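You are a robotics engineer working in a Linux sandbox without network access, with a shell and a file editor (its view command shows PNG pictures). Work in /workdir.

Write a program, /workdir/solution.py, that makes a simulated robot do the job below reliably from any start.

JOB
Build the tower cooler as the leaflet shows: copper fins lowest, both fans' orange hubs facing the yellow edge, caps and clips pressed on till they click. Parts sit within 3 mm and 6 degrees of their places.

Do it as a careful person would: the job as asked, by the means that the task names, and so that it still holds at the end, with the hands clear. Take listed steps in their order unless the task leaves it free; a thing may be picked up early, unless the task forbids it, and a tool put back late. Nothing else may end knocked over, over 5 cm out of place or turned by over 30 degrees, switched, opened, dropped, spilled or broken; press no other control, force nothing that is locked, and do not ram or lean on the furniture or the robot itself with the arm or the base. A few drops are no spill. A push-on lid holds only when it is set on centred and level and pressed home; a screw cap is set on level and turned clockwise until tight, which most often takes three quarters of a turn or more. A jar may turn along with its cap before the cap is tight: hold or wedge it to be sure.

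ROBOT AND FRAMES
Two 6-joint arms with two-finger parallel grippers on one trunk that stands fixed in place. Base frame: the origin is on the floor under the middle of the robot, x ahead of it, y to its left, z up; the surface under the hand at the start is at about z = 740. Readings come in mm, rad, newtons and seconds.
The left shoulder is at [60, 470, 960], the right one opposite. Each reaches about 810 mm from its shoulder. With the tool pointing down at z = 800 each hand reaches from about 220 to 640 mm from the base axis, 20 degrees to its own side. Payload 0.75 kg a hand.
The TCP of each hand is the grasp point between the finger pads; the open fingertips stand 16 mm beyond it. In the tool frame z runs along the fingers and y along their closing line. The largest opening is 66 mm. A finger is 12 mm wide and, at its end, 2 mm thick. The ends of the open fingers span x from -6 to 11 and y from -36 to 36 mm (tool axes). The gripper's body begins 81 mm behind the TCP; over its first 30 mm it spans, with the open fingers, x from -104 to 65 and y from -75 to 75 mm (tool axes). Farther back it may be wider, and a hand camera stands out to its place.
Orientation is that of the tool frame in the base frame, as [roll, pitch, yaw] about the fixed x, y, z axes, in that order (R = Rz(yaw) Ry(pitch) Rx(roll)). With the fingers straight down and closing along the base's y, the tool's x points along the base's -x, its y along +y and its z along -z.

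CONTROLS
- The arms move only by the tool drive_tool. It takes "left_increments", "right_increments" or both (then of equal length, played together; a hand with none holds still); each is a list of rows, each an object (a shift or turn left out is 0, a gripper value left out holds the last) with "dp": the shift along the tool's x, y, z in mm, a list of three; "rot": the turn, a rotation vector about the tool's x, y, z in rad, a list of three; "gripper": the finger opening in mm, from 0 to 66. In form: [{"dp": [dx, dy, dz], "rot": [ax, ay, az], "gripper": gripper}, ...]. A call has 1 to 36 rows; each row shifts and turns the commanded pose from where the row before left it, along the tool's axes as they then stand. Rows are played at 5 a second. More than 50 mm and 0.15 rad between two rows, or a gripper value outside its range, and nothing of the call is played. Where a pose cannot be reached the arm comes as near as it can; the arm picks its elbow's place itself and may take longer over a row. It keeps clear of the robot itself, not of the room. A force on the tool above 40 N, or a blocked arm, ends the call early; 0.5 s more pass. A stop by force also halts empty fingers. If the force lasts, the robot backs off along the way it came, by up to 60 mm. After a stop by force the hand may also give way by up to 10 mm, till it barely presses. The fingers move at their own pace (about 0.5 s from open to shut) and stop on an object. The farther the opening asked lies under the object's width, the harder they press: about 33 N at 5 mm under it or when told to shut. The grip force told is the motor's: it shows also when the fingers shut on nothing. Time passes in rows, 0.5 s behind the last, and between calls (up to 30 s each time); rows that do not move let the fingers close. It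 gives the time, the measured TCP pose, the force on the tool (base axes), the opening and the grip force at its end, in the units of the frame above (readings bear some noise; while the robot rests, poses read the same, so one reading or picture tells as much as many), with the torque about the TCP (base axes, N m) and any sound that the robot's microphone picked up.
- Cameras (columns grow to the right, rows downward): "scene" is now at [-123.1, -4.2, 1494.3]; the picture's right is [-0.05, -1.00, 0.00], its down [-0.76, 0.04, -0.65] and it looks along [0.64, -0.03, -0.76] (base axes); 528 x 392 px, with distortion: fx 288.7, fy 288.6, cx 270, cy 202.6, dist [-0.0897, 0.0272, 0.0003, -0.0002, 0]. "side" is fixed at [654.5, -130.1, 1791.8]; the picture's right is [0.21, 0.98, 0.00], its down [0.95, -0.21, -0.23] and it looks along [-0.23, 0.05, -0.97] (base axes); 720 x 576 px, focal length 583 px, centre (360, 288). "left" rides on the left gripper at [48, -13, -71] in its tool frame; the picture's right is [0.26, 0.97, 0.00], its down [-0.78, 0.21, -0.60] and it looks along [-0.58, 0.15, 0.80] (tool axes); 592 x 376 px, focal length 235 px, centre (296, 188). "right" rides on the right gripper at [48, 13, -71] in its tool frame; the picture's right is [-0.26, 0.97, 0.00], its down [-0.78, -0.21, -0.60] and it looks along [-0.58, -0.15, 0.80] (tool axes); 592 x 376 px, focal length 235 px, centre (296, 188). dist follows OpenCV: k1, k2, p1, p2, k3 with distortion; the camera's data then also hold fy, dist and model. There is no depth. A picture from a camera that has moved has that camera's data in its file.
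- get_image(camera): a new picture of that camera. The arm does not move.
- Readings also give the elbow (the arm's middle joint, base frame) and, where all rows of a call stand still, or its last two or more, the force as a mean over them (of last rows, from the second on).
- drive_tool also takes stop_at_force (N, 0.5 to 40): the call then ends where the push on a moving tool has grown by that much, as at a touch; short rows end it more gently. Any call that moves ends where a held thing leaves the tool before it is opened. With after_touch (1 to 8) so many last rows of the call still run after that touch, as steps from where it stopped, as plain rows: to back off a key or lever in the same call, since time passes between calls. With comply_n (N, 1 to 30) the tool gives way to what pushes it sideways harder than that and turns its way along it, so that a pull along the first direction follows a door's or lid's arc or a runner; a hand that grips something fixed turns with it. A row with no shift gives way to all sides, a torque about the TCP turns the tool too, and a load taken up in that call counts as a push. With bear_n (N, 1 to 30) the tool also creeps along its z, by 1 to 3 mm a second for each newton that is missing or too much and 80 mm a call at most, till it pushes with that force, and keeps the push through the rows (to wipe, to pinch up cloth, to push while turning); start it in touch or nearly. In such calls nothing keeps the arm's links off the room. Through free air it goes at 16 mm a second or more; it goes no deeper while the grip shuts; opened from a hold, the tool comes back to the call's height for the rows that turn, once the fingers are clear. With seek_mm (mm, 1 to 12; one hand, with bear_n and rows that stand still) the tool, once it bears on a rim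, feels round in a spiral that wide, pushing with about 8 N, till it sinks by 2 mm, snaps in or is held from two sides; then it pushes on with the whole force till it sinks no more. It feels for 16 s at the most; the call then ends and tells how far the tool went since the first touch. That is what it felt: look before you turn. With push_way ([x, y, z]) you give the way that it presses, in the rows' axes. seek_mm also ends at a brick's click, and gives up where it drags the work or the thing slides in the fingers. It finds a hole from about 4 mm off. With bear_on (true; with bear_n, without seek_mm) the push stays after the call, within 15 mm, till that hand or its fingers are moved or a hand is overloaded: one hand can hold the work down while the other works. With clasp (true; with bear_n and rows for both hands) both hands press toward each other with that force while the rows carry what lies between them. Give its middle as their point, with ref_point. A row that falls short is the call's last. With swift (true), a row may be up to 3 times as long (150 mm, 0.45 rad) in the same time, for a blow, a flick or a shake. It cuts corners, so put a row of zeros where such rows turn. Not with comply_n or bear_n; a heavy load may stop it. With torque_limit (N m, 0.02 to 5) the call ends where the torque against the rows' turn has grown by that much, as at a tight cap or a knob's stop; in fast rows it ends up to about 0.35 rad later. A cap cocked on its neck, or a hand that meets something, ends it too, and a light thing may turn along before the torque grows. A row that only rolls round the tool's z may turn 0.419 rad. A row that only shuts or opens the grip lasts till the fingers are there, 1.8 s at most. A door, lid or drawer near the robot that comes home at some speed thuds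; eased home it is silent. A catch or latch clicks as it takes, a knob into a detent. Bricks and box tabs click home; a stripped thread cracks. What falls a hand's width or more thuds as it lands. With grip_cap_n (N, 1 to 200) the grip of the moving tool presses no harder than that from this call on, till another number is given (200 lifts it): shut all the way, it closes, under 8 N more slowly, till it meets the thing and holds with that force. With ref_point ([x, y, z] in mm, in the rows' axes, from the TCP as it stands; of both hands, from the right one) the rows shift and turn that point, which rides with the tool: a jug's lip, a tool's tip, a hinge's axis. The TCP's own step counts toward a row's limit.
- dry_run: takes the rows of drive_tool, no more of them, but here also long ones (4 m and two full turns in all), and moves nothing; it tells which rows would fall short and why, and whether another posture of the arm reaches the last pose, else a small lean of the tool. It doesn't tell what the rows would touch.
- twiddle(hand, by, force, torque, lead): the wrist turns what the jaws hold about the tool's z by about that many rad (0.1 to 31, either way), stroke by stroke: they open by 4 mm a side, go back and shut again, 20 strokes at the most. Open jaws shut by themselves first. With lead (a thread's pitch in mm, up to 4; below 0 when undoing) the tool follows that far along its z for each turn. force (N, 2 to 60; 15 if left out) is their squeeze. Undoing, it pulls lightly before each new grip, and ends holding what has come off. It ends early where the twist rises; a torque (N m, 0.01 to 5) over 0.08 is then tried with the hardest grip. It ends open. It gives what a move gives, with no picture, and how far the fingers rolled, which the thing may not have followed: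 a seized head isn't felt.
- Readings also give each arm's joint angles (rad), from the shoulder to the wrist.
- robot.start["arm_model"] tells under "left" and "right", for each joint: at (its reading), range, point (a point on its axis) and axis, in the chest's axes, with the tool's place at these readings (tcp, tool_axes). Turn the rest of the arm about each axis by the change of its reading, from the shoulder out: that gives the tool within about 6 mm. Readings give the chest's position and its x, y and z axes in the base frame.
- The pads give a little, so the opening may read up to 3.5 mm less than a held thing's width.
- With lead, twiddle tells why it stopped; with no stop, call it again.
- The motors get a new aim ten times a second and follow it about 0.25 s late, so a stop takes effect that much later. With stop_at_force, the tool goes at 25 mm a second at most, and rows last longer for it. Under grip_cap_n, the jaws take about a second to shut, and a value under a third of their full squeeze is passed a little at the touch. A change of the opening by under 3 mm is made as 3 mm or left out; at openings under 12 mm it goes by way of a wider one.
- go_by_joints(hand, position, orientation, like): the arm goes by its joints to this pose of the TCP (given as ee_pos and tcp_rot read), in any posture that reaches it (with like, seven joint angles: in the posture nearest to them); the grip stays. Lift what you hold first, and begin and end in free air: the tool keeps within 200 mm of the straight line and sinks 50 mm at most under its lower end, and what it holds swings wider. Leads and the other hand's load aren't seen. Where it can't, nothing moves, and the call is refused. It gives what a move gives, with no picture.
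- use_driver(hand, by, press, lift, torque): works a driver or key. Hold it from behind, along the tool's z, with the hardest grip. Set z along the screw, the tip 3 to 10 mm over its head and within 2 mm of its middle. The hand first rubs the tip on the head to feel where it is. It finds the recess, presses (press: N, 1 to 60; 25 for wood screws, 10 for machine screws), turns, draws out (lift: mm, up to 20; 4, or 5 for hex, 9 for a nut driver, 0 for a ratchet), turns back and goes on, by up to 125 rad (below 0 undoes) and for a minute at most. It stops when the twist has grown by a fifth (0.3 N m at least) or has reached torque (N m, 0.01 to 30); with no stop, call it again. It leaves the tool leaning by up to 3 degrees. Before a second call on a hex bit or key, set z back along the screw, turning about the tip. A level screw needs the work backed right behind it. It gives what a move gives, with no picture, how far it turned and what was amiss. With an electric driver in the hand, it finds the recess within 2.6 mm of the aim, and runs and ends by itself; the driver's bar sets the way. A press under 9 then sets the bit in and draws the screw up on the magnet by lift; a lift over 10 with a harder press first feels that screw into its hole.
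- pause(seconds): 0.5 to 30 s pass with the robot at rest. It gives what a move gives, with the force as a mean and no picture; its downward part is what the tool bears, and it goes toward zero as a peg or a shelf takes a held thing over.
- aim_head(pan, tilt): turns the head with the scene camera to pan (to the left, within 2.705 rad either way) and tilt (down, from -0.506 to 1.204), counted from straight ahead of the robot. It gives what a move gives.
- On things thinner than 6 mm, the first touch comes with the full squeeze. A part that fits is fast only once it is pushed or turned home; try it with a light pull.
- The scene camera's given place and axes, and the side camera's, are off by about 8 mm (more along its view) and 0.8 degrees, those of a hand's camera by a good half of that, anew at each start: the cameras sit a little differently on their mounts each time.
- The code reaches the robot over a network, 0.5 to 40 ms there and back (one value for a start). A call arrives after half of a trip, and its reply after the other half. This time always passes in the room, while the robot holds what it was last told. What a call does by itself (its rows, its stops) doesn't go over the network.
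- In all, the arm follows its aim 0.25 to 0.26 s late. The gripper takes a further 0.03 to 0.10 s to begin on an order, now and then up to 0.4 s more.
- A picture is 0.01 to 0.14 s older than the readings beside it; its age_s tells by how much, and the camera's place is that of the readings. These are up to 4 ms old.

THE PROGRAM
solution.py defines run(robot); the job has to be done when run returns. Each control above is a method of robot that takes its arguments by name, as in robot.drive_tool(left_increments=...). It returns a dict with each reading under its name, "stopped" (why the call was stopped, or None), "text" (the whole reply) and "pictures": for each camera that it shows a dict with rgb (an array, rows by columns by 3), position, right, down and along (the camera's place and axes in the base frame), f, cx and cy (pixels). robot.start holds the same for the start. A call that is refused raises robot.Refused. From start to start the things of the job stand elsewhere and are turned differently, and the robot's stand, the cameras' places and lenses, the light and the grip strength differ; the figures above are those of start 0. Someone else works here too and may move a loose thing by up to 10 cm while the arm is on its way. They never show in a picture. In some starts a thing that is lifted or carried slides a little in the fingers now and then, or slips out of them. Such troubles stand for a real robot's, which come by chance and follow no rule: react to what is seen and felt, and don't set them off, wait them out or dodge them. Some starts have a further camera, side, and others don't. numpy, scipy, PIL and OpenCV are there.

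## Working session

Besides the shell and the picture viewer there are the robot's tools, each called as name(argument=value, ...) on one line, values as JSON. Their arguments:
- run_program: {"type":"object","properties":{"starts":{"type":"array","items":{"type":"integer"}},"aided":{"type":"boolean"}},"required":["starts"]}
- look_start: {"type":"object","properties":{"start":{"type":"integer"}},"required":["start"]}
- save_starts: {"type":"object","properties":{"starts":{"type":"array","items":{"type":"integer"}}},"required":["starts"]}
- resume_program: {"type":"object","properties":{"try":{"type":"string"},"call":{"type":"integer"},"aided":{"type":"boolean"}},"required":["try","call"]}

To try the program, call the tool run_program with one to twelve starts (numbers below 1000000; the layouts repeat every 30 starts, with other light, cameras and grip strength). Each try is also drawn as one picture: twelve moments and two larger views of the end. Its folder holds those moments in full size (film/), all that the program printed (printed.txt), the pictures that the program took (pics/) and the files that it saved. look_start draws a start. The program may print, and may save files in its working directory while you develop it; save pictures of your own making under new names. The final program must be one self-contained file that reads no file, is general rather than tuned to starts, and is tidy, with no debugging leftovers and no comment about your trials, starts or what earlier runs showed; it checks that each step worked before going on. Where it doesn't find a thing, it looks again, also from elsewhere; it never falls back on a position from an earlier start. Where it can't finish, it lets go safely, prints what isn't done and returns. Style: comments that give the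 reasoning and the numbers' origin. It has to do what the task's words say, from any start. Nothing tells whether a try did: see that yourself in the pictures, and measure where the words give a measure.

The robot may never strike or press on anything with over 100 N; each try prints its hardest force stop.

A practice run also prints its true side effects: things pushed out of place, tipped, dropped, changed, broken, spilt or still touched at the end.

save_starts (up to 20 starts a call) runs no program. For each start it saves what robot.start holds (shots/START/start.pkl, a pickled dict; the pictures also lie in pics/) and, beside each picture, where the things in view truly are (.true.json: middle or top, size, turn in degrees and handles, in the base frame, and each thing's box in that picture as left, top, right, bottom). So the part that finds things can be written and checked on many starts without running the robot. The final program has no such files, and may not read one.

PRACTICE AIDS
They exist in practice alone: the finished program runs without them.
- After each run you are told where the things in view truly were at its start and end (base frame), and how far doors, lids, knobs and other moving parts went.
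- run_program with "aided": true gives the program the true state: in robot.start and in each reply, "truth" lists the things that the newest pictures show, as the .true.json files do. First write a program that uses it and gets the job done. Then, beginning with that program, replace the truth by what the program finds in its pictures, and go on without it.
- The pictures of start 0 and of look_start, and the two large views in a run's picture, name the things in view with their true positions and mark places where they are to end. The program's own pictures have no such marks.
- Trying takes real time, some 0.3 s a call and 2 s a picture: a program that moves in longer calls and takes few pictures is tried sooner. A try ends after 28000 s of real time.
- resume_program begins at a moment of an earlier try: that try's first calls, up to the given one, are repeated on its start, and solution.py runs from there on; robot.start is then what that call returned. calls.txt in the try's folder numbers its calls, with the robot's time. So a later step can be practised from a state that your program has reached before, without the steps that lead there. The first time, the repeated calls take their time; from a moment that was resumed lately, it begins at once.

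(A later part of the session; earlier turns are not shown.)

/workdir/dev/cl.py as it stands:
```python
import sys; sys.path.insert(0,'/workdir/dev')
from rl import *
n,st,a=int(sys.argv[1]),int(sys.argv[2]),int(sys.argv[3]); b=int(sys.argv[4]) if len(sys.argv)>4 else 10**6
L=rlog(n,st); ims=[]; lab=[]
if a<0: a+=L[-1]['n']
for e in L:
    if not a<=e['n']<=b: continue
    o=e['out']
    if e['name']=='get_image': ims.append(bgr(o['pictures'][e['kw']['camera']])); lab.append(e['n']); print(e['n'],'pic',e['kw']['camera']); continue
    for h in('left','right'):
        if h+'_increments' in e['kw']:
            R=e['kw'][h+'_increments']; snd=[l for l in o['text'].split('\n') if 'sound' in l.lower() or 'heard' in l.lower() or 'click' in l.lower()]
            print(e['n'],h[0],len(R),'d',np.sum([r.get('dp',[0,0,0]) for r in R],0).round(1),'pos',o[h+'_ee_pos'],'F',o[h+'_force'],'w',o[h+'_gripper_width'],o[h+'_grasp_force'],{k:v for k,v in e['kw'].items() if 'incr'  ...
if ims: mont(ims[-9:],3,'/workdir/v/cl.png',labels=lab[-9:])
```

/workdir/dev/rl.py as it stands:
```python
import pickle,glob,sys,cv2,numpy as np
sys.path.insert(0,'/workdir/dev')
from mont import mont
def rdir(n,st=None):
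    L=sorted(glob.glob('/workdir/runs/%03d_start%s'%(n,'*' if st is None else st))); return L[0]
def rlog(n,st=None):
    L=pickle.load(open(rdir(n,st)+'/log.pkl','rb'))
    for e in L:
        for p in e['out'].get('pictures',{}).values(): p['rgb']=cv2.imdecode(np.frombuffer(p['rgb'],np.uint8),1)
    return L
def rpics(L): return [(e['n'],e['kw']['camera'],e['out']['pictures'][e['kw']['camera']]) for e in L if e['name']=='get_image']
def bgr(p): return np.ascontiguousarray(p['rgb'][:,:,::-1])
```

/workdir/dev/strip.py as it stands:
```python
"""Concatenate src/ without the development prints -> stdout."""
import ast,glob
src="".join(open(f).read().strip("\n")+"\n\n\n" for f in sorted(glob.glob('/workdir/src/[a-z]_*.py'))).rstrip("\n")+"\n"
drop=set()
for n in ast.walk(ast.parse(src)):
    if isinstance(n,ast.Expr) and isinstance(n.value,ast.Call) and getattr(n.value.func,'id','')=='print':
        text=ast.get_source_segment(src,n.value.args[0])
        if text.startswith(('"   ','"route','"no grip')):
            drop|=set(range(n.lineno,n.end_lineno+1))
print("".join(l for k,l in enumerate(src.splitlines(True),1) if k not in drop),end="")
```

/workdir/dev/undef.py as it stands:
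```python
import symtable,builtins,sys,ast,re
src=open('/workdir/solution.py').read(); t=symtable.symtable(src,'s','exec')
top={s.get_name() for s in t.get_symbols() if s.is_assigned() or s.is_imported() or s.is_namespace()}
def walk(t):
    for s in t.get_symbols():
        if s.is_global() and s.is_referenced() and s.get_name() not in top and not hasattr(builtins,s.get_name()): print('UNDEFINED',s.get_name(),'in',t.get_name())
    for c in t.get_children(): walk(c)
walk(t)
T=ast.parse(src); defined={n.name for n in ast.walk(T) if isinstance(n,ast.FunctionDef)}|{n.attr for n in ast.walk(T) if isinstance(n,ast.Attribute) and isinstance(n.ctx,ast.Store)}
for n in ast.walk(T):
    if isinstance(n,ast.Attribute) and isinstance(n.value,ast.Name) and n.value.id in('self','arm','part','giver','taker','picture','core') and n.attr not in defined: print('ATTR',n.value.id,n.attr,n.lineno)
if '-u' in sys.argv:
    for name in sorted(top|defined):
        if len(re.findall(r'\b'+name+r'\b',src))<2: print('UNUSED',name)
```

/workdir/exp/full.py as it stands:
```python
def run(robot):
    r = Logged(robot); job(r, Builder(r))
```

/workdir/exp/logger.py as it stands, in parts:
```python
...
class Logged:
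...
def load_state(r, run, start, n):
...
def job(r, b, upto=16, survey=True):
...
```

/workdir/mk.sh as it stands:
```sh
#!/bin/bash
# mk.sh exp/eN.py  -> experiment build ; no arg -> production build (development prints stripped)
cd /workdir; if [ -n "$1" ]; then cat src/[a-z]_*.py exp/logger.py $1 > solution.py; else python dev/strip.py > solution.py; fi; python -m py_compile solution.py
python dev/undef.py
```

```bash
cd /workdir && cat > exp/e90.py <<'EOF'
def run(robot):
    r = Logged(robot); job(r, load_state(r, 82, 439, 313), upto=8, survey=False)
EOF
./mk.sh exp/e90.py
```

```text
(no output)
```

resume_program(try="082_start439", call=313, aided=true)

```text
start 439: the program ran to its end; ended at 700 s after 125 calls; force stops 0; side effects: none; picture: runs/083_start439/film.png
truly, at the start (base frame, mm): cooler core middle [355.0, -71.0, 796.0], turned 32.0 degrees; fan cradle middle [325.0, -247.0, 751.0], turned -89.0 degrees; copper fin pack middle [464.0, 109.0, 759.0], turned -76.0 degrees; copper fin pack middle [510.0, 232.0, 759.0], turned -76.0 degrees; aluminium fin pack middle [365.0, 195.0, 759.0], turned -76.0 degrees; aluminium fin pack middle [537.0, 127.0, 759.0], turned -76.0 degrees; aluminium fin pack middle [392.0, 90.0, 759.0], turned -76.0 degrees; aluminium fin pack middle [438.0, 214.0, 759.0], turned -76.0 degrees; top cover middle [640.0, -406.0, 744.0], turned 21.0 degrees; cooler fan middle [499.0, -229.0, 780.0], turned -130.0 degrees; cooler fan middle [503.0, -107.0, 780.0], turned -153.0 degrees; pipe cap middle [422.0, -444.0, 754.0], turned 42.0 degrees; pipe cap middle [405.0, -209.0, 746.0], turned -111.0 degrees; pipe cap middle [491.0, -433.0, 746.0], turned -60.0 degrees; pipe cap middle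 [572.0, -66.0, 746.0], turned 26.0 degrees; fan clip middle [488.0, -509.0, 746.0], turned -81.0 degrees
truly, at the end (base frame, mm): cooler core middle [337.0, -22.0, 796.0], turned 59.0 degrees; fan cradle middle [337.0, -22.0, 779.0], turned -121.0 degrees; copper fin pack middle [337.0, -22.0, 788.0], turned -121.0 degrees; copper fin pack middle [336.0, -22.0, 797.0], turned -120.0 degrees; aluminium fin pack middle [337.0, -22.0, 805.0], turned -121.0 degrees; aluminium fin pack middle [337.0, -22.0, 822.0], turned -121.0 degrees; aluminium fin pack middle [337.0, -22.0, 830.0], turned -121.0 degrees; aluminium fin pack middle [337.0, -23.0, 814.0], turned -121.0 degrees; top cover middle [337.0, -22.0, 839.0], turned 59.0 degrees; cooler fan middle [499.0, -229.0, 780.0], turned -130.0 degrees; cooler fan middle [503.0, -107.0, 780.0], turned -153.0 degrees; pipe cap middle [422.0, -444.0, 754.0], turned 42.0 degrees; pipe cap middle [405.0, -209.0, 746.0], turned -111.0 degrees; pipe cap middle [491.0, -433.0, 746.0], turned -60.0 degrees; pipe cap middle [572.0, -66.0, 746.0], turned 26.0 degrees; fan clip middle [488.0, -509.0, 746.0], turned -81.0 degrees
321 Once more, as the fingers met something beside the aluminium.
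330 Once more, as the fingers met something beside the aluminium.
345 Once more, as the fingers met something beside the aluminium.
353 Once more, as the aluminium had to be pushed free.
438 built 8 cpu 9
```

```bash
cd /workdir && awk '$1>=44 && $1<=75' runs/082_start433/debug.txt | grep -v survey | cut -c1-170 | head -20; cat src/k_site.py | cut -c1-190 | sed -n '95,156p'
```

```text
  50   STEP 0 cradle
  50 route 306 -> 126 [('l', array([419.,  70.])), ('r', array([352., -30.])), ('l', array([332.,   4.]))]
  51 Once more, as the right arm cannot reach a pose.
  51 route 306 -> 126 [('l', array([419.,  70.])), ('r', array([352., -30.])), ('l', array([332.,   4.]))]
  53    measure cover 0.97 194 [ 1.11 -1.29 -1.82  0.   -0.05  0.  ] [1.   0.97]
  55    measure cover 0.85 166 [-0.07  0.31 -0.13 -0.01 -0.04 -0.09] [0.96 0.83]
  59    pick cover right pitch -10 skew 0 miss [-1.05  0.18  1.29] width 43.1 44.1 21.9
  61    load cover 0.76 136 [ 0.22 -0.05  0.02 -0.41  0.23  0.02]
  64    load cover 0.75 137 [-0.02  0.07  0.13  0.44  0.04 -0.13]
  66    put miss [-0.88  1.45  0.38]
  70    measure cover 0.84 172 [-0.21 -0.09 -0.02  0.01 -0.04  0.11] [0.98 0.83]
  72    measure clip 0.81 177 [ 0.74  0.5  -0.25 -0.17 -0.01  0.09] [1. 1.]
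  74    measure clip 0.76 149 [ 0.54 -0.29 -0.5  -0.44 -0.02 -0.23] [0.95 0.83]
        core = self.core
        self.reach_for(arm, core, grip, above=ROD_TOP - 15)
        self.mat |= footprint("core", core.pose, 12) & ~self.props
        self.stuck.clear()
        T, lead = arm.pose, arm.aim - arm.q
        distance = min((place - core.pose[:3, 3]) @ way, PULL)
        lift = easiest_lift(way, T)[0]
        force = 0.85 * FRICTION * (CORE_WEIGHT - lift) * way + lift * UP
        with contextlib.suppress(Trouble):      # if it slips, it has got some of the way, and the next look tells how far
            arm.drive([arm.q + lead + arm.strain(arm.q, lift * UP)] * 2)
            asked = 0.0
            for _ in range(3):
                gone = (arm.pose - T)[:3, 3] @ way
                if abs(distance - gone) < 3 or abs(asked - gone) > 35 or abs(arm.opening - grip.hold.width) > 4:
                    break
                marks = np.linspace(asked, asked + distance - gone, 9)[1:]
                arm.drive([q + lead + arm.strain(q, force) for q in (arm.joints_for(shift(*way * mark) @ T) for mark in marks)])
                asked = marks[-1]
        with contextlib.suppress(Trouble):
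            arm.drive([arm.q + lead] * 2)       # slacken first, or the hand would spring off
        slid = (arm.pose - T)[:3, 3] * (1, 1, 0)
        print("   hauled", round(distance), slid.round(), "lift %.0f" % lift, "width", arm.opening)
        arm.set_grip(min(grip.opening, arm.opening + grip.hold.spare))
        arm.move(arm.drawn_in(shift(z=ROD_TOP) @ arm.pose), pace=15)
        # If it slipped in the fingers, it has come only part of the way.
        core.pose, picture = shift(*slid) @ core.pose, self.look(arm)
        if not self.measure(picture, core, 15, (-12, -6, 0, 6, 12), least=0.65):
            core.pose = shift(*-slid / 2) @ core.pose
            if not self.measure(picture, core, 15 + norm(slid) / 2, range(-30, 31, 6), least=0.6):
                raise self.lose(core)

    def site_core(self):
        """Clear the way and slide the core, leg by leg, until no further leg would pay."""
        legs, barred = [], []
        for _ in range(50):
            legs = legs or self.route(barred)
            if not legs:
                break
            (arm, place, way), swept = legs[0], self.swept(legs)
            blockers = [p for p in self.movable if (footprint(p.kind, p.pose) & swept).any()]
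            slide = place - self.core.pose[:3, 3]
            slide, room, options = slide * min(1, PULL / norm(slide)), self.room([self.core]), []
            for cost, grip, near in self.picks(arm, self.core, limit=40):
                T, point = self.core.pose @ grip.tool, carry(self.core.pose, grip.hold.frame[:3, 3])
                passed = [self.in_the_way(shift(*slide * share) @ T, grip.opening, self.core, 6) for share in (0.5, 1)]
                # A pull that misses the middle of the core turns it, and a corner may swing into something.
                after = pushed("core", self.core.pose, point, slide)
                cost += 150 * abs(offset(self.core.pose, after)[5]) + 50 * (room[cells(corners_of("core", after))].min() < 2)
                if can_work(arm, shift(*slide) @ T, 25) and None not in passed and self.stuck.isdisjoint(sum(passed, [])):
                    near = set(near).union(*passed) - set(blockers)
                    options.append((cost + 0.06 * easiest_lift(unit(slide), T)[1] ** 2 + 80 * len(near), grip, list(near)))
            if not options:
                print("no grip on the core")
                legs, barred = [], barred + [(arm, way)]
                continue
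            _, grip, near = min(options, key=lambda option: option[0])
            if blockers + near:
                self.set_aside((blockers + near)[0], swept)
            else:
                self.haul(arm, grip, place, way)
                legs, barred = legs[1:] if norm((self.core.pose[:3, 3] - place)[:2]) < 12 else [], []
        self.sited = True
```

```bash
cd /workdir && cp -r src src_v18 && ./mk.sh exp/full.py
```

```text
(no output)
```

run_program(starts=[442,443,444,445,446,447,448,449,450,451,452,453], aided=true)

```text
start 442: the program ran to its end; ended at 1415 s after 962 calls; force stops 0; side effects: none; picture: runs/084_start442/film.png
truly, at the start (base frame, mm): cooler core middle [537.0, 32.0, 796.0], turned -90.0 degrees; fan cradle middle [476.0, -117.0, 751.0], turned 151.0 degrees; copper fin pack middle [523.0, 202.0, 759.0], turned -95.0 degrees; copper fin pack middle [608.0, 302.0, 759.0], turned -95.0 degrees; aluminium fin pack middle [458.0, 316.0, 759.0], turned -95.0 degrees; aluminium fin pack middle [597.0, 195.0, 759.0], turned -95.0 degrees; aluminium fin pack middle [448.0, 209.0, 759.0], turned -95.0 degrees; aluminium fin pack middle [533.0, 309.0, 759.0], turned -95.0 degrees; top cover middle [602.0, -87.0, 744.0], turned -178.0 degrees; cooler fan middle [430.0, 82.0, 780.0], turned -63.0 degrees; cooler fan middle [634.0, -198.0, 780.0], turned 123.0 degrees; pipe cap middle [462.0, -252.0, 754.0], turned -61.0 degrees; pipe cap middle [446.0, -16.0, 746.0], turned -176.0 degrees; pipe cap middle [370.0, -110.0, 746.0], turned -36.0 degrees; pipe cap middle [593.0, -83.0, 754.0], turned -153.0 degrees; fan clip middle [687.0, -340.0, 746.0], turned -39.0 degrees
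truly, at the end (base frame, mm): cooler core middle [336.0, 13.0, 796.0], turned -86.0 degrees; fan cradle middle [337.0, 12.0, 779.0], turned -86.0 degrees; copper fin pack middle [337.0, 12.0, 788.0], turned -86.0 degrees; copper fin pack middle [336.0, 12.0, 797.0], turned -86.0 degrees; aluminium fin pack middle [336.0, 12.0, 814.0], turned -86.0 degrees; aluminium fin pack middle [336.0, 13.0, 830.0], turned -86.0 degrees; aluminium fin pack middle [336.0, 13.0, 805.0], turned -86.0 degrees; aluminium fin pack middle [336.0, 12.0, 822.0], turned -86.0 degrees; top cover middle [336.0, 13.0, 839.0], turned -86.0 degrees; cooler fan middle [301.0, 9.0, 817.0], turned -86.0 degrees; cooler fan middle [372.0, 14.0, 817.0], turned 79.0 degrees; pipe cap middle [326.0, -5.0, 850.0], turned -29.0 degrees; pipe cap middle [323.0, 29.0, 850.0], turned -173.0 degrees; pipe cap middle [349.0, -3.0, 850.0], turned -18.0 degrees; pipe cap middle [347.0, 30.0, 850.0], turned -104.0 degrees; fan clip middle [339.0, -21.0, 856.0], turned -86.0 degrees
116 Once more, as the right arm stopped in row 14 (right hand): the held thing left the tool.
278 Once more, as the core is not where it was.
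710 Once more, as the right arm stopped in row 12 (right hand): the held thing left the tool.
962 built 16 cpu 131

start 443: the program ran to its end; ended at 1119 s after 732 calls; force stops 0; side effects: none; picture: runs/084_start443/film.png
truly, at the start (base frame, mm): cooler core middle [560.0, -25.0, 796.0], turned -1.0 degrees; fan cradle middle [481.0, -173.0, 751.0], turned -17.0 degrees; copper fin pack middle [428.0, 157.0, 759.0], turned -91.0 degrees; copper fin pack middle [504.0, 265.0, 759.0], turned -91.0 degrees; aluminium fin pack middle [354.0, 266.0, 759.0], turned -91.0 degrees; aluminium fin pack middle [503.0, 157.0, 759.0], turned -91.0 degrees; aluminium fin pack middle [353.0, 158.0, 759.0], turned -91.0 degrees; aluminium fin pack middle [429.0, 265.0, 759.0], turned -91.0 degrees; top cover middle [274.0, -138.0, 744.0], turned 54.0 degrees; cooler fan middle [275.0, -287.0, 780.0], turned -116.0 degrees; cooler fan middle [638.0, -430.0, 780.0], turned 133.0 degrees; pipe cap middle [286.0, -421.0, 746.0], turned 154.0 degrees; pipe cap middle [561.0, -271.0, 746.0], turned -43.0 degrees; pipe cap middle [684.0, -337.0, 746.0], turned 0.0 degrees; pipe cap middle [517.0, -404.0, 746.0], turned 32.0 degrees; fan clip middle [393.0, -24.0, 746.0], turned 80.0 degrees
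truly, at the end (base frame, mm): cooler core middle [351.0, 0.0, 796.0], turned 0.0 degrees; fan cradle middle [350.0, 0.0, 779.0], turned 0.0 degrees; copper fin pack middle [350.0, 0.0, 788.0], turned 0.0 degrees; copper fin pack middle [351.0, 0.0, 797.0], turned 0.0 degrees; aluminium fin pack middle [350.0, 0.0, 822.0], turned 0.0 degrees; aluminium fin pack middle [351.0, 0.0, 814.0], turned 0.0 degrees; aluminium fin pack middle [351.0, 0.0, 805.0], turned 0.0 degrees; aluminium fin pack middle [351.0, 0.0, 830.0], turned 0.0 degrees; top cover middle [350.0, 0.0, 839.0], turned 0.0 degrees; cooler fan middle [350.0, -35.0, 817.0], turned 0.0 degrees; cooler fan middle [350.0, 34.0, 817.0], turned 0.0 degrees; pipe cap middle [334.0, -12.0, 850.0], turned -166.0 degrees; pipe cap middle [368.0, -12.0, 850.0], turned -2.0 degrees; pipe cap middle [368.0, 12.0, 850.0], turned 42.0 degrees; pipe cap middle [334.0, 12.0, 850.0], turned 88.0 degrees; fan clip middle [317.0, 0.0, 856.0], turned -180.0 degrees
134 Once more, as the core is not where it was.
732 built 16 cpu 89

start 444: the program ran to its end; ended at 943 s after 653 calls; force stops 0; side effects: none; picture: runs/084_start444/film.png
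truly, at the start (base frame, mm): cooler core middle [452.0, 4.0, 796.0], turned -93.0 degrees; fan cradle middle [412.0, -133.0, 751.0], turned -87.0 degrees; copper fin pack middle [388.0, 203.0, 759.0], turned -76.0 degrees; copper fin pack middle [434.0, 326.0, 759.0], turned -76.0 degrees; aluminium fin pack middle [288.0, 290.0, 759.0], turned -76.0 degrees; aluminium fin pack middle [460.0, 222.0, 759.0], turned -76.0 degrees; aluminium fin pack middle [315.0, 185.0, 759.0], turned -76.0 degrees; aluminium fin pack middle [361.0, 308.0, 759.0], turned -76.0 degrees; top cover middle [557.0, -32.0, 744.0], turned -93.0 degrees; cooler fan middle [305.0, 17.0, 780.0], turned -139.0 degrees; cooler fan middle [531.0, -145.0, 780.0], turned -23.0 degrees; pipe cap middle [368.0, -224.0, 754.0], turned -165.0 degrees; pipe cap middle [332.0, -58.0, 746.0], turned -164.0 degrees; pipe cap middle [602.0, -310.0, 746.0], turned -112.0 degrees; pipe cap middle [604.0, -95.0, 746.0], turned 13.0 degrees; fan clip middle [537.0, -253.0, 746.0], turned -159.0 degrees
truly, at the end (base frame, mm): cooler core middle [326.0, 10.0, 796.0], turned -94.0 degrees; fan cradle middle [326.0, 10.0, 779.0], turned -95.0 degrees; copper fin pack middle [326.0, 10.0, 788.0], turned -94.0 degrees; copper fin pack middle [326.0, 10.0, 797.0], turned -94.0 degrees; aluminium fin pack middle [326.0, 10.0, 814.0], turned -94.0 degrees; aluminium fin pack middle [326.0, 10.0, 822.0], turned -94.0 degrees; aluminium fin pack middle [326.0, 10.0, 805.0], turned -94.0 degrees; aluminium fin pack middle [326.0, 10.0, 830.0], turned -94.0 degrees; top cover middle [326.0, 10.0, 839.0], turned -94.0 degrees; cooler fan middle [291.0, 13.0, 817.0], turned -94.0 degrees; cooler fan middle [361.0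, 7.0, 817.0], turned -94.0 degrees; pipe cap middle [339.0, 26.0, 850.0], turned -156.0 degrees; pipe cap middle [313.0, -6.0, 850.0], turned 161.0 degrees; pipe cap middle [315.0, 28.0, 850.0], turned -60.0 degrees; pipe cap middle [337.0, -8.0, 850.0], turned 35.0 degrees; fan clip middle [329.0, 44.0, 856.0], turned 86.0 degrees
108 Once more, as the core is not where it was.
582 Once more, as the fingers met something beside the clip.
594 Once more, as the right arm stopped in row 6 (right hand): the held thing left the tool.
653 built 16 cpu 79

start 445: the program ran to its end; ended at 1316 s after 910 calls; force stops 0; side effects: none; picture: runs/084_start445/film.png
truly, at the start (base frame, mm): cooler core middle [572.0, 127.0, 796.0], turned -36.0 degrees; fan cradle middle [356.0, -35.0, 751.0], turned 172.0 degrees; copper fin pack middle [451.0, 306.0, 759.0], turned -107.0 degrees; copper fin pack middle [554.0, 388.0, 759.0], turned -107.0 degrees; aluminium fin pack middle [411.0, 431.0, 759.0], turned -107.0 degrees; aluminium fin pack middle [523.0, 284.0, 759.0], turned -107.0 degrees; aluminium fin pack middle [380.0, 328.0, 759.0], turned -107.0 degrees; aluminium fin pack middle [482.0, 409.0, 759.0], turned -107.0 degrees; top cover middle [492.0, -40.0, 744.0], turned -121.0 degrees; cooler fan middle [450.0, 74.0, 780.0], turned -76.0 degrees; cooler fan middle [713.0, -169.0, 780.0], turned 16.0 degrees; pipe cap middle [409.0, -167.0, 754.0], turned 73.0 degrees; pipe cap middle [324.0, 171.0, 746.0], turned -95.0 degrees; pipe cap middle [276.0, -164.0, 746.0], turned 133.0 degrees; pipe cap middle [348.0, 72.0, 746.0], turned -177.0 degrees; fan clip middle [425.0, -288.0, 746.0], turned 82.0 degrees
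truly, at the end (base frame, mm): cooler core middle [372.0, -4.0, 796.0], turned -69.0 degrees; fan cradle middle [372.0, -4.0, 779.0], turned -69.0 degrees; copper fin pack middle [372.0, -3.0, 797.0], turned -69.0 degrees; copper fin pack middle [372.0, -4.0, 788.0], turned 111.0 degrees; aluminium fin pack middle [372.0, -4.0, 805.0], turned 111.0 degrees; aluminium fin pack middle [372.0, -4.0, 830.0], turned -69.0 degrees; aluminium fin pack middle [372.0, -4.0, 822.0], turned -69.0 degrees; aluminium fin pack middle [372.0, -3.0, 814.0], turned 111.0 degrees; top cover middle [371.0, -4.0, 839.0], turned -69.0 degrees; cooler fan middle [339.0, -16.0, 817.0], turned -69.0 degrees; cooler fan middle [405.0, 8.0, 817.0], turned -69.0 degrees; pipe cap middle [367.0, -24.0, 850.0], turned 81.0 degrees; pipe cap middle [354.0, 8.0, 850.0], turned -102.0 degrees; pipe cap middle [377.0, 16.0, 850.0], turned 142.0 degrees; pipe cap middle [389.0, -15.0, 850.0], turned -139.0 degrees; fan clip middle [359.0, 28.0, 856.0], turned 111.0 degrees
396 Once more, as the left arm stopped in row 8 (left hand): the held thing left the tool.
910 built 16 cpu 106

start 446: the program ran to its end; ended at 938 s after 630 calls; force stops 0; side effects: none; picture: runs/084_start446/film.png
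truly, at the start (base frame, mm): cooler core middle [462.0, -34.0, 796.0], turned -93.0 degrees; fan cradle middle [610.0, -23.0, 751.0], turned -3.0 degrees; copper fin pack middle [445.0, 144.0, 759.0], turned -80.0 degrees; copper fin pack middle [500.0, 263.0, 759.0], turned -80.0 degrees; aluminium fin pack middle [352.0, 237.0, 759.0], turned -80.0 degrees; aluminium fin pack middle [519.0, 157.0, 759.0], turned -80.0 degrees; aluminium fin pack middle [371.0, 131.0, 759.0], turned -80.0 degrees; aluminium fin pack middle [426.0, 250.0, 759.0], turned -80.0 degrees; top cover middle [568.0, -398.0, 744.0], turned 132.0 degrees; cooler fan middle [370.0, -172.0, 780.0], turned -12.0 degrees; cooler fan middle [692.0, -295.0, 780.0], turned -123.0 degrees; pipe cap middle [582.0, -180.0, 746.0], turned 66.0 degrees; pipe cap middle [488.0, -190.0, 746.0], turned 174.0 degrees; pipe cap middle [347.0, -426.0, 746.0], turned -6.0 degrees; pipe cap middle [620.0, -178.0, 746.0], turned -5.0 degrees; fan clip middle [288.0, -4.0, 746.0], turned 178.0 degrees
truly, at the end (base frame, mm): cooler core middle [342.0, -22.0, 796.0], turned -80.0 degrees; fan cradle middle [342.0, -22.0, 779.0], turned 100.0 degrees; copper fin pack middle [342.0, -22.0, 788.0], turned -80.0 degrees; copper fin pack middle [342.0, -22.0, 797.0], turned -80.0 degrees; aluminium fin pack middle [342.0, -22.0, 814.0], turned -80.0 degrees; aluminium fin pack middle [342.0, -22.0, 822.0], turned -80.0 degrees; aluminium fin pack middle [342.0, -22.0, 805.0], turned -80.0 degrees; aluminium fin pack middle [342.0, -22.0, 830.0], turned -80.0 degrees; top cover middle [342.0, -22.0, 839.0], turned -80.0 degrees; cooler fan middle [307.0, -29.0, 817.0], turned -80.0 degrees; cooler fan middle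 [376.0, -16.0, 817.0], turned -80.0 degrees; pipe cap middle [351.0, -3.0, 850.0], turned 94.0 degrees; pipe cap middle [327.0, -7.0, 850.0], turned -162.0 degrees; pipe cap middle [333.0, -41.0, 850.0], turned 43.0 degrees; pipe cap middle [357.0, -36.0, 850.0], turned 20.0 degrees; fan clip middle [336.0, 12.0, 856.0], turned 100.0 degrees
87 Once more, as the core is not where it was.
630 built 16 cpu 73

start 447: the program ran to its end; ended at 1185 s after 824 calls; force stops 0; side effects: none; picture: runs/084_start447/film.png
truly, at the start (base frame, mm): cooler core middle [546.0, 22.0, 796.0], turned -179.0 degrees; fan cradle middle [453.0, -144.0, 751.0], turned -92.0 degrees; copper fin pack middle [393.0, 164.0, 759.0], turned -97.0 degrees; copper fin pack middle [481.0, 262.0, 759.0], turned -97.0 degrees; aluminium fin pack middle [332.0, 281.0, 759.0], turned -97.0 degrees; aluminium fin pack middle [467.0, 155.0, 759.0], turned -97.0 degrees; aluminium fin pack middle [318.0, 174.0, 759.0], turned -97.0 degrees; aluminium fin pack middle [407.0, 271.0, 759.0], turned -97.0 degrees; top cover middle [389.0, -5.0, 744.0], turned -129.0 degrees; cooler fan middle [578.0, -168.0, 780.0], turned -45.0 degrees; cooler fan middle [587.0, -362.0, 780.0], turned -31.0 degrees; pipe cap middle [291.0, -203.0, 746.0], turned -142.0 degrees; pipe cap middle [375.0, -332.0, 746.0], turned -95.0 degrees; pipe cap middle [651.0, -217.0, 746.0], turned 131.0 degrees; pipe cap middle [598.0, -280.0, 746.0], turned -111.0 degrees; fan clip middle [430.0, -278.0, 754.0], turned 87.0 degrees
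truly, at the end (base frame, mm): cooler core middle [369.0, -6.0, 796.0], turned -131.0 degrees; fan cradle middle [369.0, -6.0, 779.0], turned -130.0 degrees; copper fin pack middle [369.0, -6.0, 788.0], turned -131.0 degrees; copper fin pack middle [369.0, -6.0, 797.0], turned -131.0 degrees; aluminium fin pack middle [369.0, -6.0, 822.0], turned -131.0 degrees; aluminium fin pack middle [369.0, -6.0, 814.0], turned -131.0 degrees; aluminium fin pack middle [369.0, -6.0, 805.0], turned -131.0 degrees; aluminium fin pack middle [369.0, -6.0, 830.0], turned -131.0 degrees; top cover middle [370.0, -6.0, 839.0], turned -131.0 degrees; cooler fan middle [396.0, -29.0, 817.0], turned -131.0 degrees; cooler fan middle [342.0, 16.0, 817.0], turned -130.0 degrees; pipe cap middle [371.0, 15.0, 850.0], turned -65.0 degrees; pipe cap middle [367.0, -27.0, 850.0], turned 170.0 degrees; pipe cap middle [389.0, -1.0, 850.0], turned 148.0 degrees; pipe cap middle [349.0, -11.0, 850.0], turned -63.0 degrees; fan clip middle [391.0, 20.0, 856.0], turned -131.0 degrees
68 Once more, as the right arm stopped in row 7 (right hand): the held thing left the tool.
163 Once more, as the core is not where it was.
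572 Once more, as the cap lies otherwise than it seemed.
824 built 16 cpu 93

start 448: the program ran to its end; ended at 1172 s after 783 calls; force stops 0; side effects: none; picture: runs/084_start448/film.png
truly, at the start (base frame, mm): cooler core middle [504.0, 58.0, 796.0], turned 71.0 degrees; fan cradle middle [324.0, -60.0, 751.0], turned 131.0 degrees; copper fin pack middle [428.0, 259.0, 759.0], turned -112.0 degrees; copper fin pack middle [538.0, 332.0, 759.0], turned -112.0 degrees; aluminium fin pack middle [398.0, 387.0, 759.0], turned -112.0 degrees; aluminium fin pack middle [497.0, 231.0, 759.0], turned -112.0 degrees; aluminium fin pack middle [358.0, 287.0, 759.0], turned -112.0 degrees; aluminium fin pack middle [468.0, 360.0, 759.0], turned -112.0 degrees; top cover middle [539.0, -97.0, 744.0], turned -104.0 degrees; cooler fan middle [531.0, -237.0, 780.0], turned 44.0 degrees; cooler fan middle [439.0, -99.0, 780.0], turned 114.0 degrees; pipe cap middle [391.0, -330.0, 746.0], turned -159.0 degrees; pipe cap middle [378.0, -265.0, 754.0], turned 44.0 degrees; pipe cap middle [546.0, -97.0, 754.0], turned 17.0 degrees; pipe cap middle [275.0, -170.0, 746.0], turned -145.0 degrees; fan clip middle [679.0, -202.0, 746.0], turned 128.0 degrees
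truly, at the end (base frame, mm): cooler core middle [335.0, 9.0, 796.0], turned 73.0 degrees; fan cradle middle [335.0, 9.0, 779.0], turned -107.0 degrees; copper fin pack middle [335.0, 9.0, 788.0], turned -107.0 degrees; copper fin pack middle [335.0, 9.0, 797.0], turned -107.0 degrees; aluminium fin pack middle [335.0, 9.0, 822.0], turned 73.0 degrees; aluminium fin pack middle [335.0, 9.0, 814.0], turned -107.0 degrees; aluminium fin pack middle [335.0, 9.0, 805.0], turned -107.0 degrees; aluminium fin pack middle [335.0, 10.0, 830.0], turned 73.0 degrees; top cover middle [335.0, 10.0, 839.0], turned -107.0 degrees; cooler fan middle [369.0, -1.0, 817.0], turned 73.0 degrees; cooler fan middle [301.0, 20.0, 817.0], turned 73.0 degrees; pipe cap middle [329.0, 29.0, 850.0], turned 93.0 degrees; pipe cap middle [342.0, -11.0, 850.0], turned 71.0 degrees; pipe cap middle [352.0, 22.0, 850.0], turned 42.0 degrees; pipe cap middle [319.0, -4.0, 850.0], turned -148.0 degrees; fan clip middle [345.0, 42.0, 856.0], turned 74.0 degrees
55 Once more, as the cradle is not where it was.
250 Once more, as the left arm stopped in row 6 (left hand): the held thing left the tool.
293 Once more, as the left arm stopped in row 7 (left hand): the held thing left the tool.
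534 Once more, as the cap lies otherwise than it seemed.
539 Once more, as the cap lies otherwise than it seemed.
544 Once more, as the cap lies otherwise than it seemed.
550 Once more, as the right arm stopped in row 5 (right hand): the force on the tool changed b
589 Once more, as the left arm fell short.
783 built 16 cpu 90

start 449: the program ran to its end; ended at 917 s after 632 calls; force stops 0; side effects: none; picture: runs/084_start449/film.png
truly, at the start (base frame, mm): cooler core middle [416.0, -22.0, 796.0], turned -104.0 degrees; fan cradle middle [428.0, -186.0, 751.0], turned -180.0 degrees; copper fin pack middle [410.0, 150.0, 759.0], turned -83.0 degrees; copper fin pack middle [472.0, 266.0, 759.0], turned -83.0 degrees; aluminium fin pack middle [323.0, 248.0, 759.0], turned -83.0 degrees; aluminium fin pack middle [485.0, 159.0, 759.0], turned -83.0 degrees; aluminium fin pack middle [336.0, 141.0, 759.0], turned -83.0 degrees; aluminium fin pack middle [397.0, 257.0, 759.0], turned -83.0 degrees; top cover middle [560.0, -27.0, 744.0], turned 7.0 degrees; cooler fan middle [523.0, -271.0, 780.0], turned 73.0 degrees; cooler fan middle [527.0, -378.0, 780.0], turned 75.0 degrees; pipe cap middle [444.0, -435.0, 746.0], turned 101.0 degrees; pipe cap middle [535.0, -9.0, 754.0], turned 178.0 degrees; pipe cap middle [533.0, -171.0, 746.0], turned 172.0 degrees; pipe cap middle [545.0, -36.0, 754.0], turned -113.0 degrees; fan clip middle [281.0, -353.0, 746.0], turned -28.0 degrees
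truly, at the end (base frame, mm): cooler core middle [341.0, -8.0, 796.0], turned -103.0 degrees; fan cradle middle [341.0, -8.0, 779.0], turned -103.0 degrees; copper fin pack middle [341.0, -8.0, 788.0], turned -103.0 degrees; copper fin pack middle [341.0, -8.0, 797.0], turned -103.0 degrees; aluminium fin pack middle [341.0, -8.0, 814.0], turned -103.0 degrees; aluminium fin pack middle [341.0, -8.0, 822.0], turned -103.0 degrees; aluminium fin pack middle [341.0, -8.0, 805.0], turned -103.0 degrees; aluminium fin pack middle [341.0, -8.0, 830.0], turned -103.0 degrees; top cover middle [341.0, -8.0, 839.0], turned 77.0 degrees; cooler fan middle [375.0, -16.0, 817.0], turned -103.0 degrees; cooler fan middle [306.0, -1.0, 817.0], turned -103.0 degrees; pipe cap middle [356.0, 6.0, 850.0], turned 164.0 degrees; pipe cap middle [349.0, -28.0, 850.0], turned -168.0 degrees; pipe cap middle [325.0, -22.0, 850.0], turned -155.0 degrees; pipe cap middle [333.0, 11.0, 850.0], turned -95.0 degrees; fan clip middle [348.0, 25.0, 856.0], turned -103.0 degrees
632 built 16 cpu 73

start 450: the program ran to its end; ended at 888 s after 620 calls; force stops 0; side effects: none; picture: runs/084_start450/film.png
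truly, at the start (base frame, mm): cooler core middle [403.0, -77.0, 796.0], turned -84.0 degrees; fan cradle middle [518.0, -254.0, 751.0], turned -66.0 degrees; copper fin pack middle [432.0, 110.0, 759.0], turned -79.0 degrees; copper fin pack middle [485.0, 231.0, 759.0], turned -79.0 degrees; aluminium fin pack middle [338.0, 202.0, 759.0], turned -79.0 degrees; aluminium fin pack middle [506.0, 125.0, 759.0], turned -79.0 degrees; aluminium fin pack middle [359.0, 96.0, 759.0], turned -79.0 degrees; aluminium fin pack middle [411.0, 216.0, 759.0], turned -79.0 degrees; top cover middle [566.0, -87.0, 744.0], turned 158.0 degrees; cooler fan middle [311.0, -354.0, 780.0], turned -81.0 degrees; cooler fan middle [697.0, -383.0, 780.0], turned -149.0 degrees; pipe cap middle [460.0, -477.0, 754.0], turned -30.0 degrees; pipe cap middle [699.0, -233.0, 746.0], turned 47.0 degrees; pipe cap middle [387.0, -494.0, 746.0], turned -125.0 degrees; pipe cap middle [360.0, -434.0, 746.0], turned -169.0 degrees; fan clip middle [461.0, -392.0, 754.0], turned 172.0 degrees
truly, at the end (base frame, mm): cooler core middle [377.0, -35.0, 796.0], turned -79.0 degrees; fan cradle middle [377.0, -34.0, 779.0], turned -79.0 degrees; copper fin pack middle [377.0, -35.0, 788.0], turned -79.0 degrees; copper fin pack middle [377.0, -35.0, 797.0], turned -79.0 degrees; aluminium fin pack middle [377.0, -35.0, 822.0], turned -79.0 degrees; aluminium fin pack middle [376.0, -34.0, 814.0], turned -79.0 degrees; aluminium fin pack middle [377.0, -35.0, 805.0], turned -79.0 degrees; aluminium fin pack middle [377.0, -35.0, 830.0], turned -79.0 degrees; top cover middle [377.0, -34.0, 839.0], turned -79.0 degrees; cooler fan middle [342.0, -41.0, 817.0], turned -79.0 degrees; cooler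 fan middle [411.0, -27.0, 817.0], turned -79.0 degrees; pipe cap middle [362.0, -20.0, 850.0], turned 28.0 degrees; pipe cap middle [392.0, -49.0, 850.0], turned 30.0 degrees; pipe cap middle [368.0, -54.0, 850.0], turned -69.0 degrees; pipe cap middle [385.0, -16.0, 850.0], turned -128.0 degrees; fan clip middle [370.0, -1.0, 856.0], turned 102.0 degrees
620 built 16 cpu 77

start 451: the program ran to its end; ended at 1297 s after 869 calls; force stops 0; side effects: none; picture: runs/084_start451/film.png
truly, at the start (base frame, mm): cooler core middle [597.0, -41.0, 796.0], turned 175.0 degrees; fan cradle middle [335.0, -31.0, 751.0], turned 8.0 degrees; copper fin pack middle [442.0, 138.0, 759.0], turned -76.0 degrees; copper fin pack middle [489.0, 261.0, 759.0], turned -76.0 degrees; aluminium fin pack middle [343.0, 225.0, 759.0], turned -76.0 degrees; aluminium fin pack middle [515.0, 156.0, 759.0], turned -76.0 degrees; aluminium fin pack middle [369.0, 120.0, 759.0], turned -76.0 degrees; aluminium fin pack middle [416.0, 243.0, 759.0], turned -76.0 degrees; top cover middle [463.0, 16.0, 744.0], turned 15.0 degrees; cooler fan middle [469.0, -147.0, 780.0], turned -164.0 degrees; cooler fan middle [338.0, -442.0, 780.0], turned -17.0 degrees; pipe cap middle [590.0, -176.0, 746.0], turned -111.0 degrees; pipe cap middle [558.0, -265.0, 746.0], turned 145.0 degrees; pipe cap middle [497.0, -221.0, 746.0], turned -50.0 degrees; pipe cap middle [660.0, -212.0, 746.0], turned 79.0 degrees; fan clip middle [313.0, -286.0, 754.0], turned 38.0 degrees
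truly, at the end (base frame, mm): cooler core middle [348.0, -17.0, 796.0], turned -110.0 degrees; fan cradle middle [348.0, -17.0, 779.0], turned 70.0 degrees; copper fin pack middle [348.0, -17.0, 788.0], turned -110.0 degrees; copper fin pack middle [348.0, -17.0, 797.0], turned -110.0 degrees; aluminium fin pack middle [348.0, -17.0, 814.0], turned -110.0 degrees; aluminium fin pack middle [348.0, -17.0, 822.0], turned -110.0 degrees; aluminium fin pack middle [348.0, -17.0, 805.0], turned -110.0 degrees; aluminium fin pack middle [348.0, -16.0, 830.0], turned -110.0 degrees; top cover middle [348.0, -17.0, 839.0], turned 70.0 degrees; cooler fan middle [315.0, -5.0, 817.0], turned -110.0 degrees; cooler fan middle [381.0, -29.0, 817.0], turned -110.0 degrees; pipe cap middle [365.0, -5.0, 850.0], turned -90.0 degrees; pipe cap middle [331.0, -29.0, 850.0], turned -164.0 degrees; pipe cap middle [343.0, 3.0, 850.0], turned -11.0 degrees; pipe cap middle [354.0, -37.0, 850.0], turned 115.0 degrees; fan clip middle [336.0, -49.0, 856.0], turned -110.0 degrees
174 Once more, as the core is not where it was.
726 Once more, as the right arm stopped in row 6 (right hand): the held thing left the tool.
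869 built 16 cpu 107

start 452: the program ran to its end; ended at 1129 s after 786 calls; force stops 0; side effects: none; picture: runs/084_start452/film.png
truly, at the start (base frame, mm): cooler core middle [501.0, 58.0, 796.0], turned 112.0 degrees; fan cradle middle [476.0, -90.0, 751.0], turned -92.0 degrees; copper fin pack middle [491.0, 247.0, 759.0], turned -83.0 degrees; copper fin pack middle [552.0, 363.0, 759.0], turned -83.0 degrees; aluminium fin pack middle [403.0, 345.0, 759.0], turned -83.0 degrees; aluminium fin pack middle [565.0, 256.0, 759.0], turned -83.0 degrees; aluminium fin pack middle [416.0, 238.0, 759.0], turned -83.0 degrees; aluminium fin pack middle [478.0, 354.0, 759.0], turned -83.0 degrees; top cover middle [671.0, -102.0, 744.0], turned 107.0 degrees; cooler fan middle [551.0, -282.0, 780.0], turned 92.0 degrees; cooler fan middle [327.0, -76.0, 780.0], turned 156.0 degrees; pipe cap middle [279.0, 77.0, 746.0], turned -112.0 degrees; pipe cap middle [335.0, -256.0, 746.0], turned 106.0 degrees; pipe cap middle [345.0, -206.0, 746.0], turned 73.0 degrees; pipe cap middle [614.0, -88.0, 746.0], turned 170.0 degrees; fan clip middle [681.0, -242.0, 746.0], turned -162.0 degrees
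truly, at the end (base frame, mm): cooler core middle [347.0, -22.0, 796.0], turned 161.0 degrees; fan cradle middle [346.0, -22.0, 779.0], turned 161.0 degrees; copper fin pack middle [347.0, -22.0, 788.0], turned -20.0 degrees; copper fin pack middle [347.0, -22.0, 797.0], turned -20.0 degrees; aluminium fin pack middle [347.0, -22.0, 822.0], turned -19.0 degrees; aluminium fin pack middle [347.0, -22.0, 814.0], turned -19.0 degrees; aluminium fin pack middle [347.0, -22.0, 805.0], turned -20.0 degrees; aluminium fin pack middle [347.0, -22.0, 830.0], turned -19.0 degrees; top cover middle [346.0, -22.0, 839.0], turned -19.0 degrees; cooler fan middle [357.0, 11.0, 817.0], turned 160.0 degrees; cooler fan middle [335.0, -55.0, 817.0], turned 161.0 degrees; pipe cap middle [335.0, -5.0, 850.0], turned -144.0 degrees; pipe cap middle [359.0, -39.0, 850.0], turned 85.0 degrees; pipe cap middle [367.0, -16.0, 850.0], turned 80.0 degrees; pipe cap middle [327.0, -28.0, 850.0], turned -150.0 degrees; fan clip middle [315.0, -11.0, 856.0], turned -19.0 degrees
362 Once more, as the left arm stopped in row 16 (left hand): the held thing left the tool.
421 Once more, as the cover is not where it was.
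433 Once more, as the cap cannot be lifted out of the way.
786 built 16 cpu 94

start 453: the program ran to its end; ended at 1066 s after 719 calls; force stops 0; side effects: none; picture: runs/084_start453/film.png
truly, at the start (base frame, mm): cooler core middle [586.0, 35.0, 796.0], turned 95.0 degrees; fan cradle middle [440.0, -36.0, 751.0], turned 67.0 degrees; copper fin pack middle [464.0, 210.0, 759.0], turned -81.0 degrees; copper fin pack middle [522.0, 328.0, 759.0], turned -81.0 degrees; aluminium fin pack middle [374.0, 305.0, 759.0], turned -81.0 degrees; aluminium fin pack middle [538.0, 221.0, 759.0], turned -81.0 degrees; aluminium fin pack middle [390.0, 198.0, 759.0], turned -81.0 degrees; aluminium fin pack middle [448.0, 316.0, 759.0], turned -81.0 degrees; top cover middle [577.0, -125.0, 744.0], turned -114.0 degrees; cooler fan middle [347.0, -157.0, 780.0], turned -87.0 degrees; cooler fan middle [570.0, -364.0, 780.0], turned -15.0 degrees; pipe cap middle [514.0, -148.0, 746.0], turned -174.0 degrees; pipe cap middle [640.0, -230.0, 746.0], turned 138.0 degrees; pipe cap middle [564.0, -120.0, 754.0], turned 49.0 degrees; pipe cap middle [643.0, -275.0, 746.0], turned 112.0 degrees; fan clip middle [559.0, -263.0, 746.0], turned -12.0 degrees
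truly, at the end (base frame, mm): cooler core middle [348.0, 2.0, 796.0], turned 89.0 degrees; fan cradle middle [348.0, 2.0, 779.0], turned 89.0 degrees; copper fin pack middle [348.0, 2.0, 788.0], turned -91.0 degrees; copper fin pack middle [347.0, 2.0, 797.0], turned -91.0 degrees; aluminium fin pack middle [347.0, 2.0, 814.0], turned -91.0 degrees; aluminium fin pack middle [347.0, 2.0, 822.0], turned -91.0 degrees; aluminium fin pack middle [347.0, 2.0, 805.0], turned -91.0 degrees; aluminium fin pack middle [347.0, 3.0, 830.0], turned -91.0 degrees; top cover middle [347.0, 3.0, 839.0], turned -91.0 degrees; cooler fan middle [312.0, 2.0, 817.0], turned 89.0 degrees; cooler fan middle [383.0, 2.0, 817.0], turned 89.0 degrees; pipe cap middle [360.0, 19.0, 850.0], turned -143.0 degrees; pipe cap middle [336.0, 20.0, 850.0], turned 166.0 degrees; pipe cap middle [359.0, -15.0, 850.0], turned 75.0 degrees; pipe cap middle [335.0, -14.0, 850.0], turned 156.0 degrees; fan clip middle [348.0, 36.0, 856.0], turned 89.0 degrees
55 Once more, as the cradle is not where it was.
719 built 16 cpu 84
```

```bash
cd /workdir && python dev/end.py 84 2>&1 | cut -c1-200 | grep -v "\[\]"; python dev/cl.py 84 442 -12 | grep pic; cp v/cl.png v/a.png; awk '$1>=526 && $1<=592' runs/084_start448/debug.txt | cut -c1-170 | head -40; python dev/cl.py 84 448 531 575 | cut -c1-200 | sed -n '14,24p'
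```

```text
084_start442 962 calls 3 troubles [('cooler fan', np.float64(1.8), 165.0, 90)]
958 pic left
960 pic left
962 pic scene
 526    sinks to 5.0: 5.8 [-0.69 -0.06 -0.03 -0.18  0.2 ] False
 527    stir 5.8 -> 0.7 [-0.16 -0.28] [2.0, 4.1, 2.3] False
 528    heard: snap
 528    push 6 [ 0.34 -0.28 -0.59] [1.3, 0.2, 10.7] 10.6 True
 530   STEP 11 cap
 532    heights [0.89, 0.89, 0.64] 0
 532    measure cap 0.89 68 [ -2.12   5.4    5.96  54.58  77.15 -54.41] 
 534    heights [0.87, 0.87, 0.57] 0
 534    measure cap 0.87 68 [ -2.18   5.46   6.02  54.97  77.25 -54.54] 
 534 Once more, as the cap lies otherwise than it seemed.
 537    heights [0.65, 0.65, 0.63] 0
 537    measure cap 0.65 89 [ 0.04  0.27 -1.13  0.2  -0.52 -0.01] 
 539    heights [0.66, 0.67, 0.69] 0
 539    measure cap 0.66 90 [-0.04  5.83  4.46 90.54 -0.42  0.26] 
 539 Once more, as the cap lies otherwise than it seemed.
 542    heights [0.64, 0.66, 0.61] 0
 542    measure cap 0.64 77 [  5.97   1.92   5.79  -0.08 -89.41  -0.08] 
 544    heights [0.59, 0.62, 0.49] 0
 544    measure cap 0.59 66 [ 0.08  5.77  6.14 94.24  0.24  0.1 ] 
 544 Once more, as the cap lies otherwise than it seemed.
 545    push along cap [ -0.01 -70.    -0.    -0.     0.    -0.  ]
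 550 Once more, as the right arm stopped in row 5 (right hand): the force on the tool changed by as much as was asked.
 557    examine cap [ 390.23 -330.4   748.14] 0 [[(0.8, True), (0.8, False)], [(0.8, True)], [(0.8, True)]] 0.0
 559    heights [0.66, 0.66, 0.66] 0
 559    measure cap 0.66 66 [ 0.02 -1.24  0.39  2.96 -0.33  0.  ] 
 561    heights [0.65, 0.66, 0.54] 0
 561    measure cap 0.65 66 [ 0.02  0.41  0.22  1.58 -0.07  0.01] 
 565    pick cap right pitch 0 skew 0 miss [ 0.55 -0.33  0.31] width 10.6 12 31.5
 567    load cap 0.69 27 [-0.    0.03 -0.6  -0.4   0.81 -0.01]
 567    LOAD cap 0.85 27 [-0.4   0.   -0.65 -0.04  4.08 -0.  ]
 570    load cap 0.91 27 [ 0.01  0.05  0.03 -0.1   0.14 -0.02]
 572    put miss [-1.43 -0.96  0.25]
 576    heights [0.78, 0.78, 0.58] 0
 576    measure cap 0.78 89 [   0.      0.59   12.48 -178.45   -0.      0.12] 
 579    heights [0.61, 0.61, 0.32] 0
 579    measure cap 0.61 77 [ 0.05 -1.64  7.23 -1.57  0.38  0.03] 
 581    heights [0.66, 0.66, 0.33] 0
 581    measure cap 0.66 76 [ 0.05 -2.1  -3.79  0.38  0.56  0.02] 
 585    pick cap left pitch 40 skew 0 miss [-1.52  0.76  0.23] width 10.6 12 31.6
 587    load cap 0.85 28 [-0.55  0.29 -0.93  0.13  0.15 -0.08]
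544 pic right
545 r 11 d [   4.1    8.7 -129.3] pos [392.2, -335.5, 896.6] F [-0.7, 0.1, -1.5] w 19.8 0.0   
546 r 19 d [ 15.5  -9.3 124.3] pos [379.9, -332.5, 783.4] F [0.4, -0.4, 1.6] w 0.0 25.5   
547 r 5 d [ 0.7 -1.  13.4] pos [379.4, -332.7, 769.6] F [1.8, 0.6, 0.5] w 0.0 25.1   
548 r 1 d [ 0.3 -0.1  6.9] pos [377.7, -333.2, 761.4] F [0.2, 0.5, 1.9] w 0.0 25.0   
549 r 1 d [-0.9  0.   3.1] pos [379.7, -332.0, 759.2] F [0.5, -0.2, 0.4] w 0.0 24.9   
550 r 18 d [-89.  -10.4  -1.9] pos [384.6, -331.1, 758.6] F [-0.9, -1.4, 6.2] w 0.0 25.6 {'stop_at_force': 20} stopped in row 5 (right hand): the force on the tool changed by as much as was asked; the
551 r 13 d [  -2.8    2.  -142.5] pos [380.9, -333.4, 893.4] F [-0.1, -0.1, -2.1] w 0.0 24.9   
552 r 6 d [   6.5    6.2 -104.7] pos [370.5, -332.4, 996.5] F [0.5, -0.5, -2.4] w 0.0 24.8   
553 pic right
554 r 10 d [-22.9 -47.3  79.2] pos [398.8, -374.9, 928.6] F [0.8, 0.1, 0.6] w 0.0 25.0   
```

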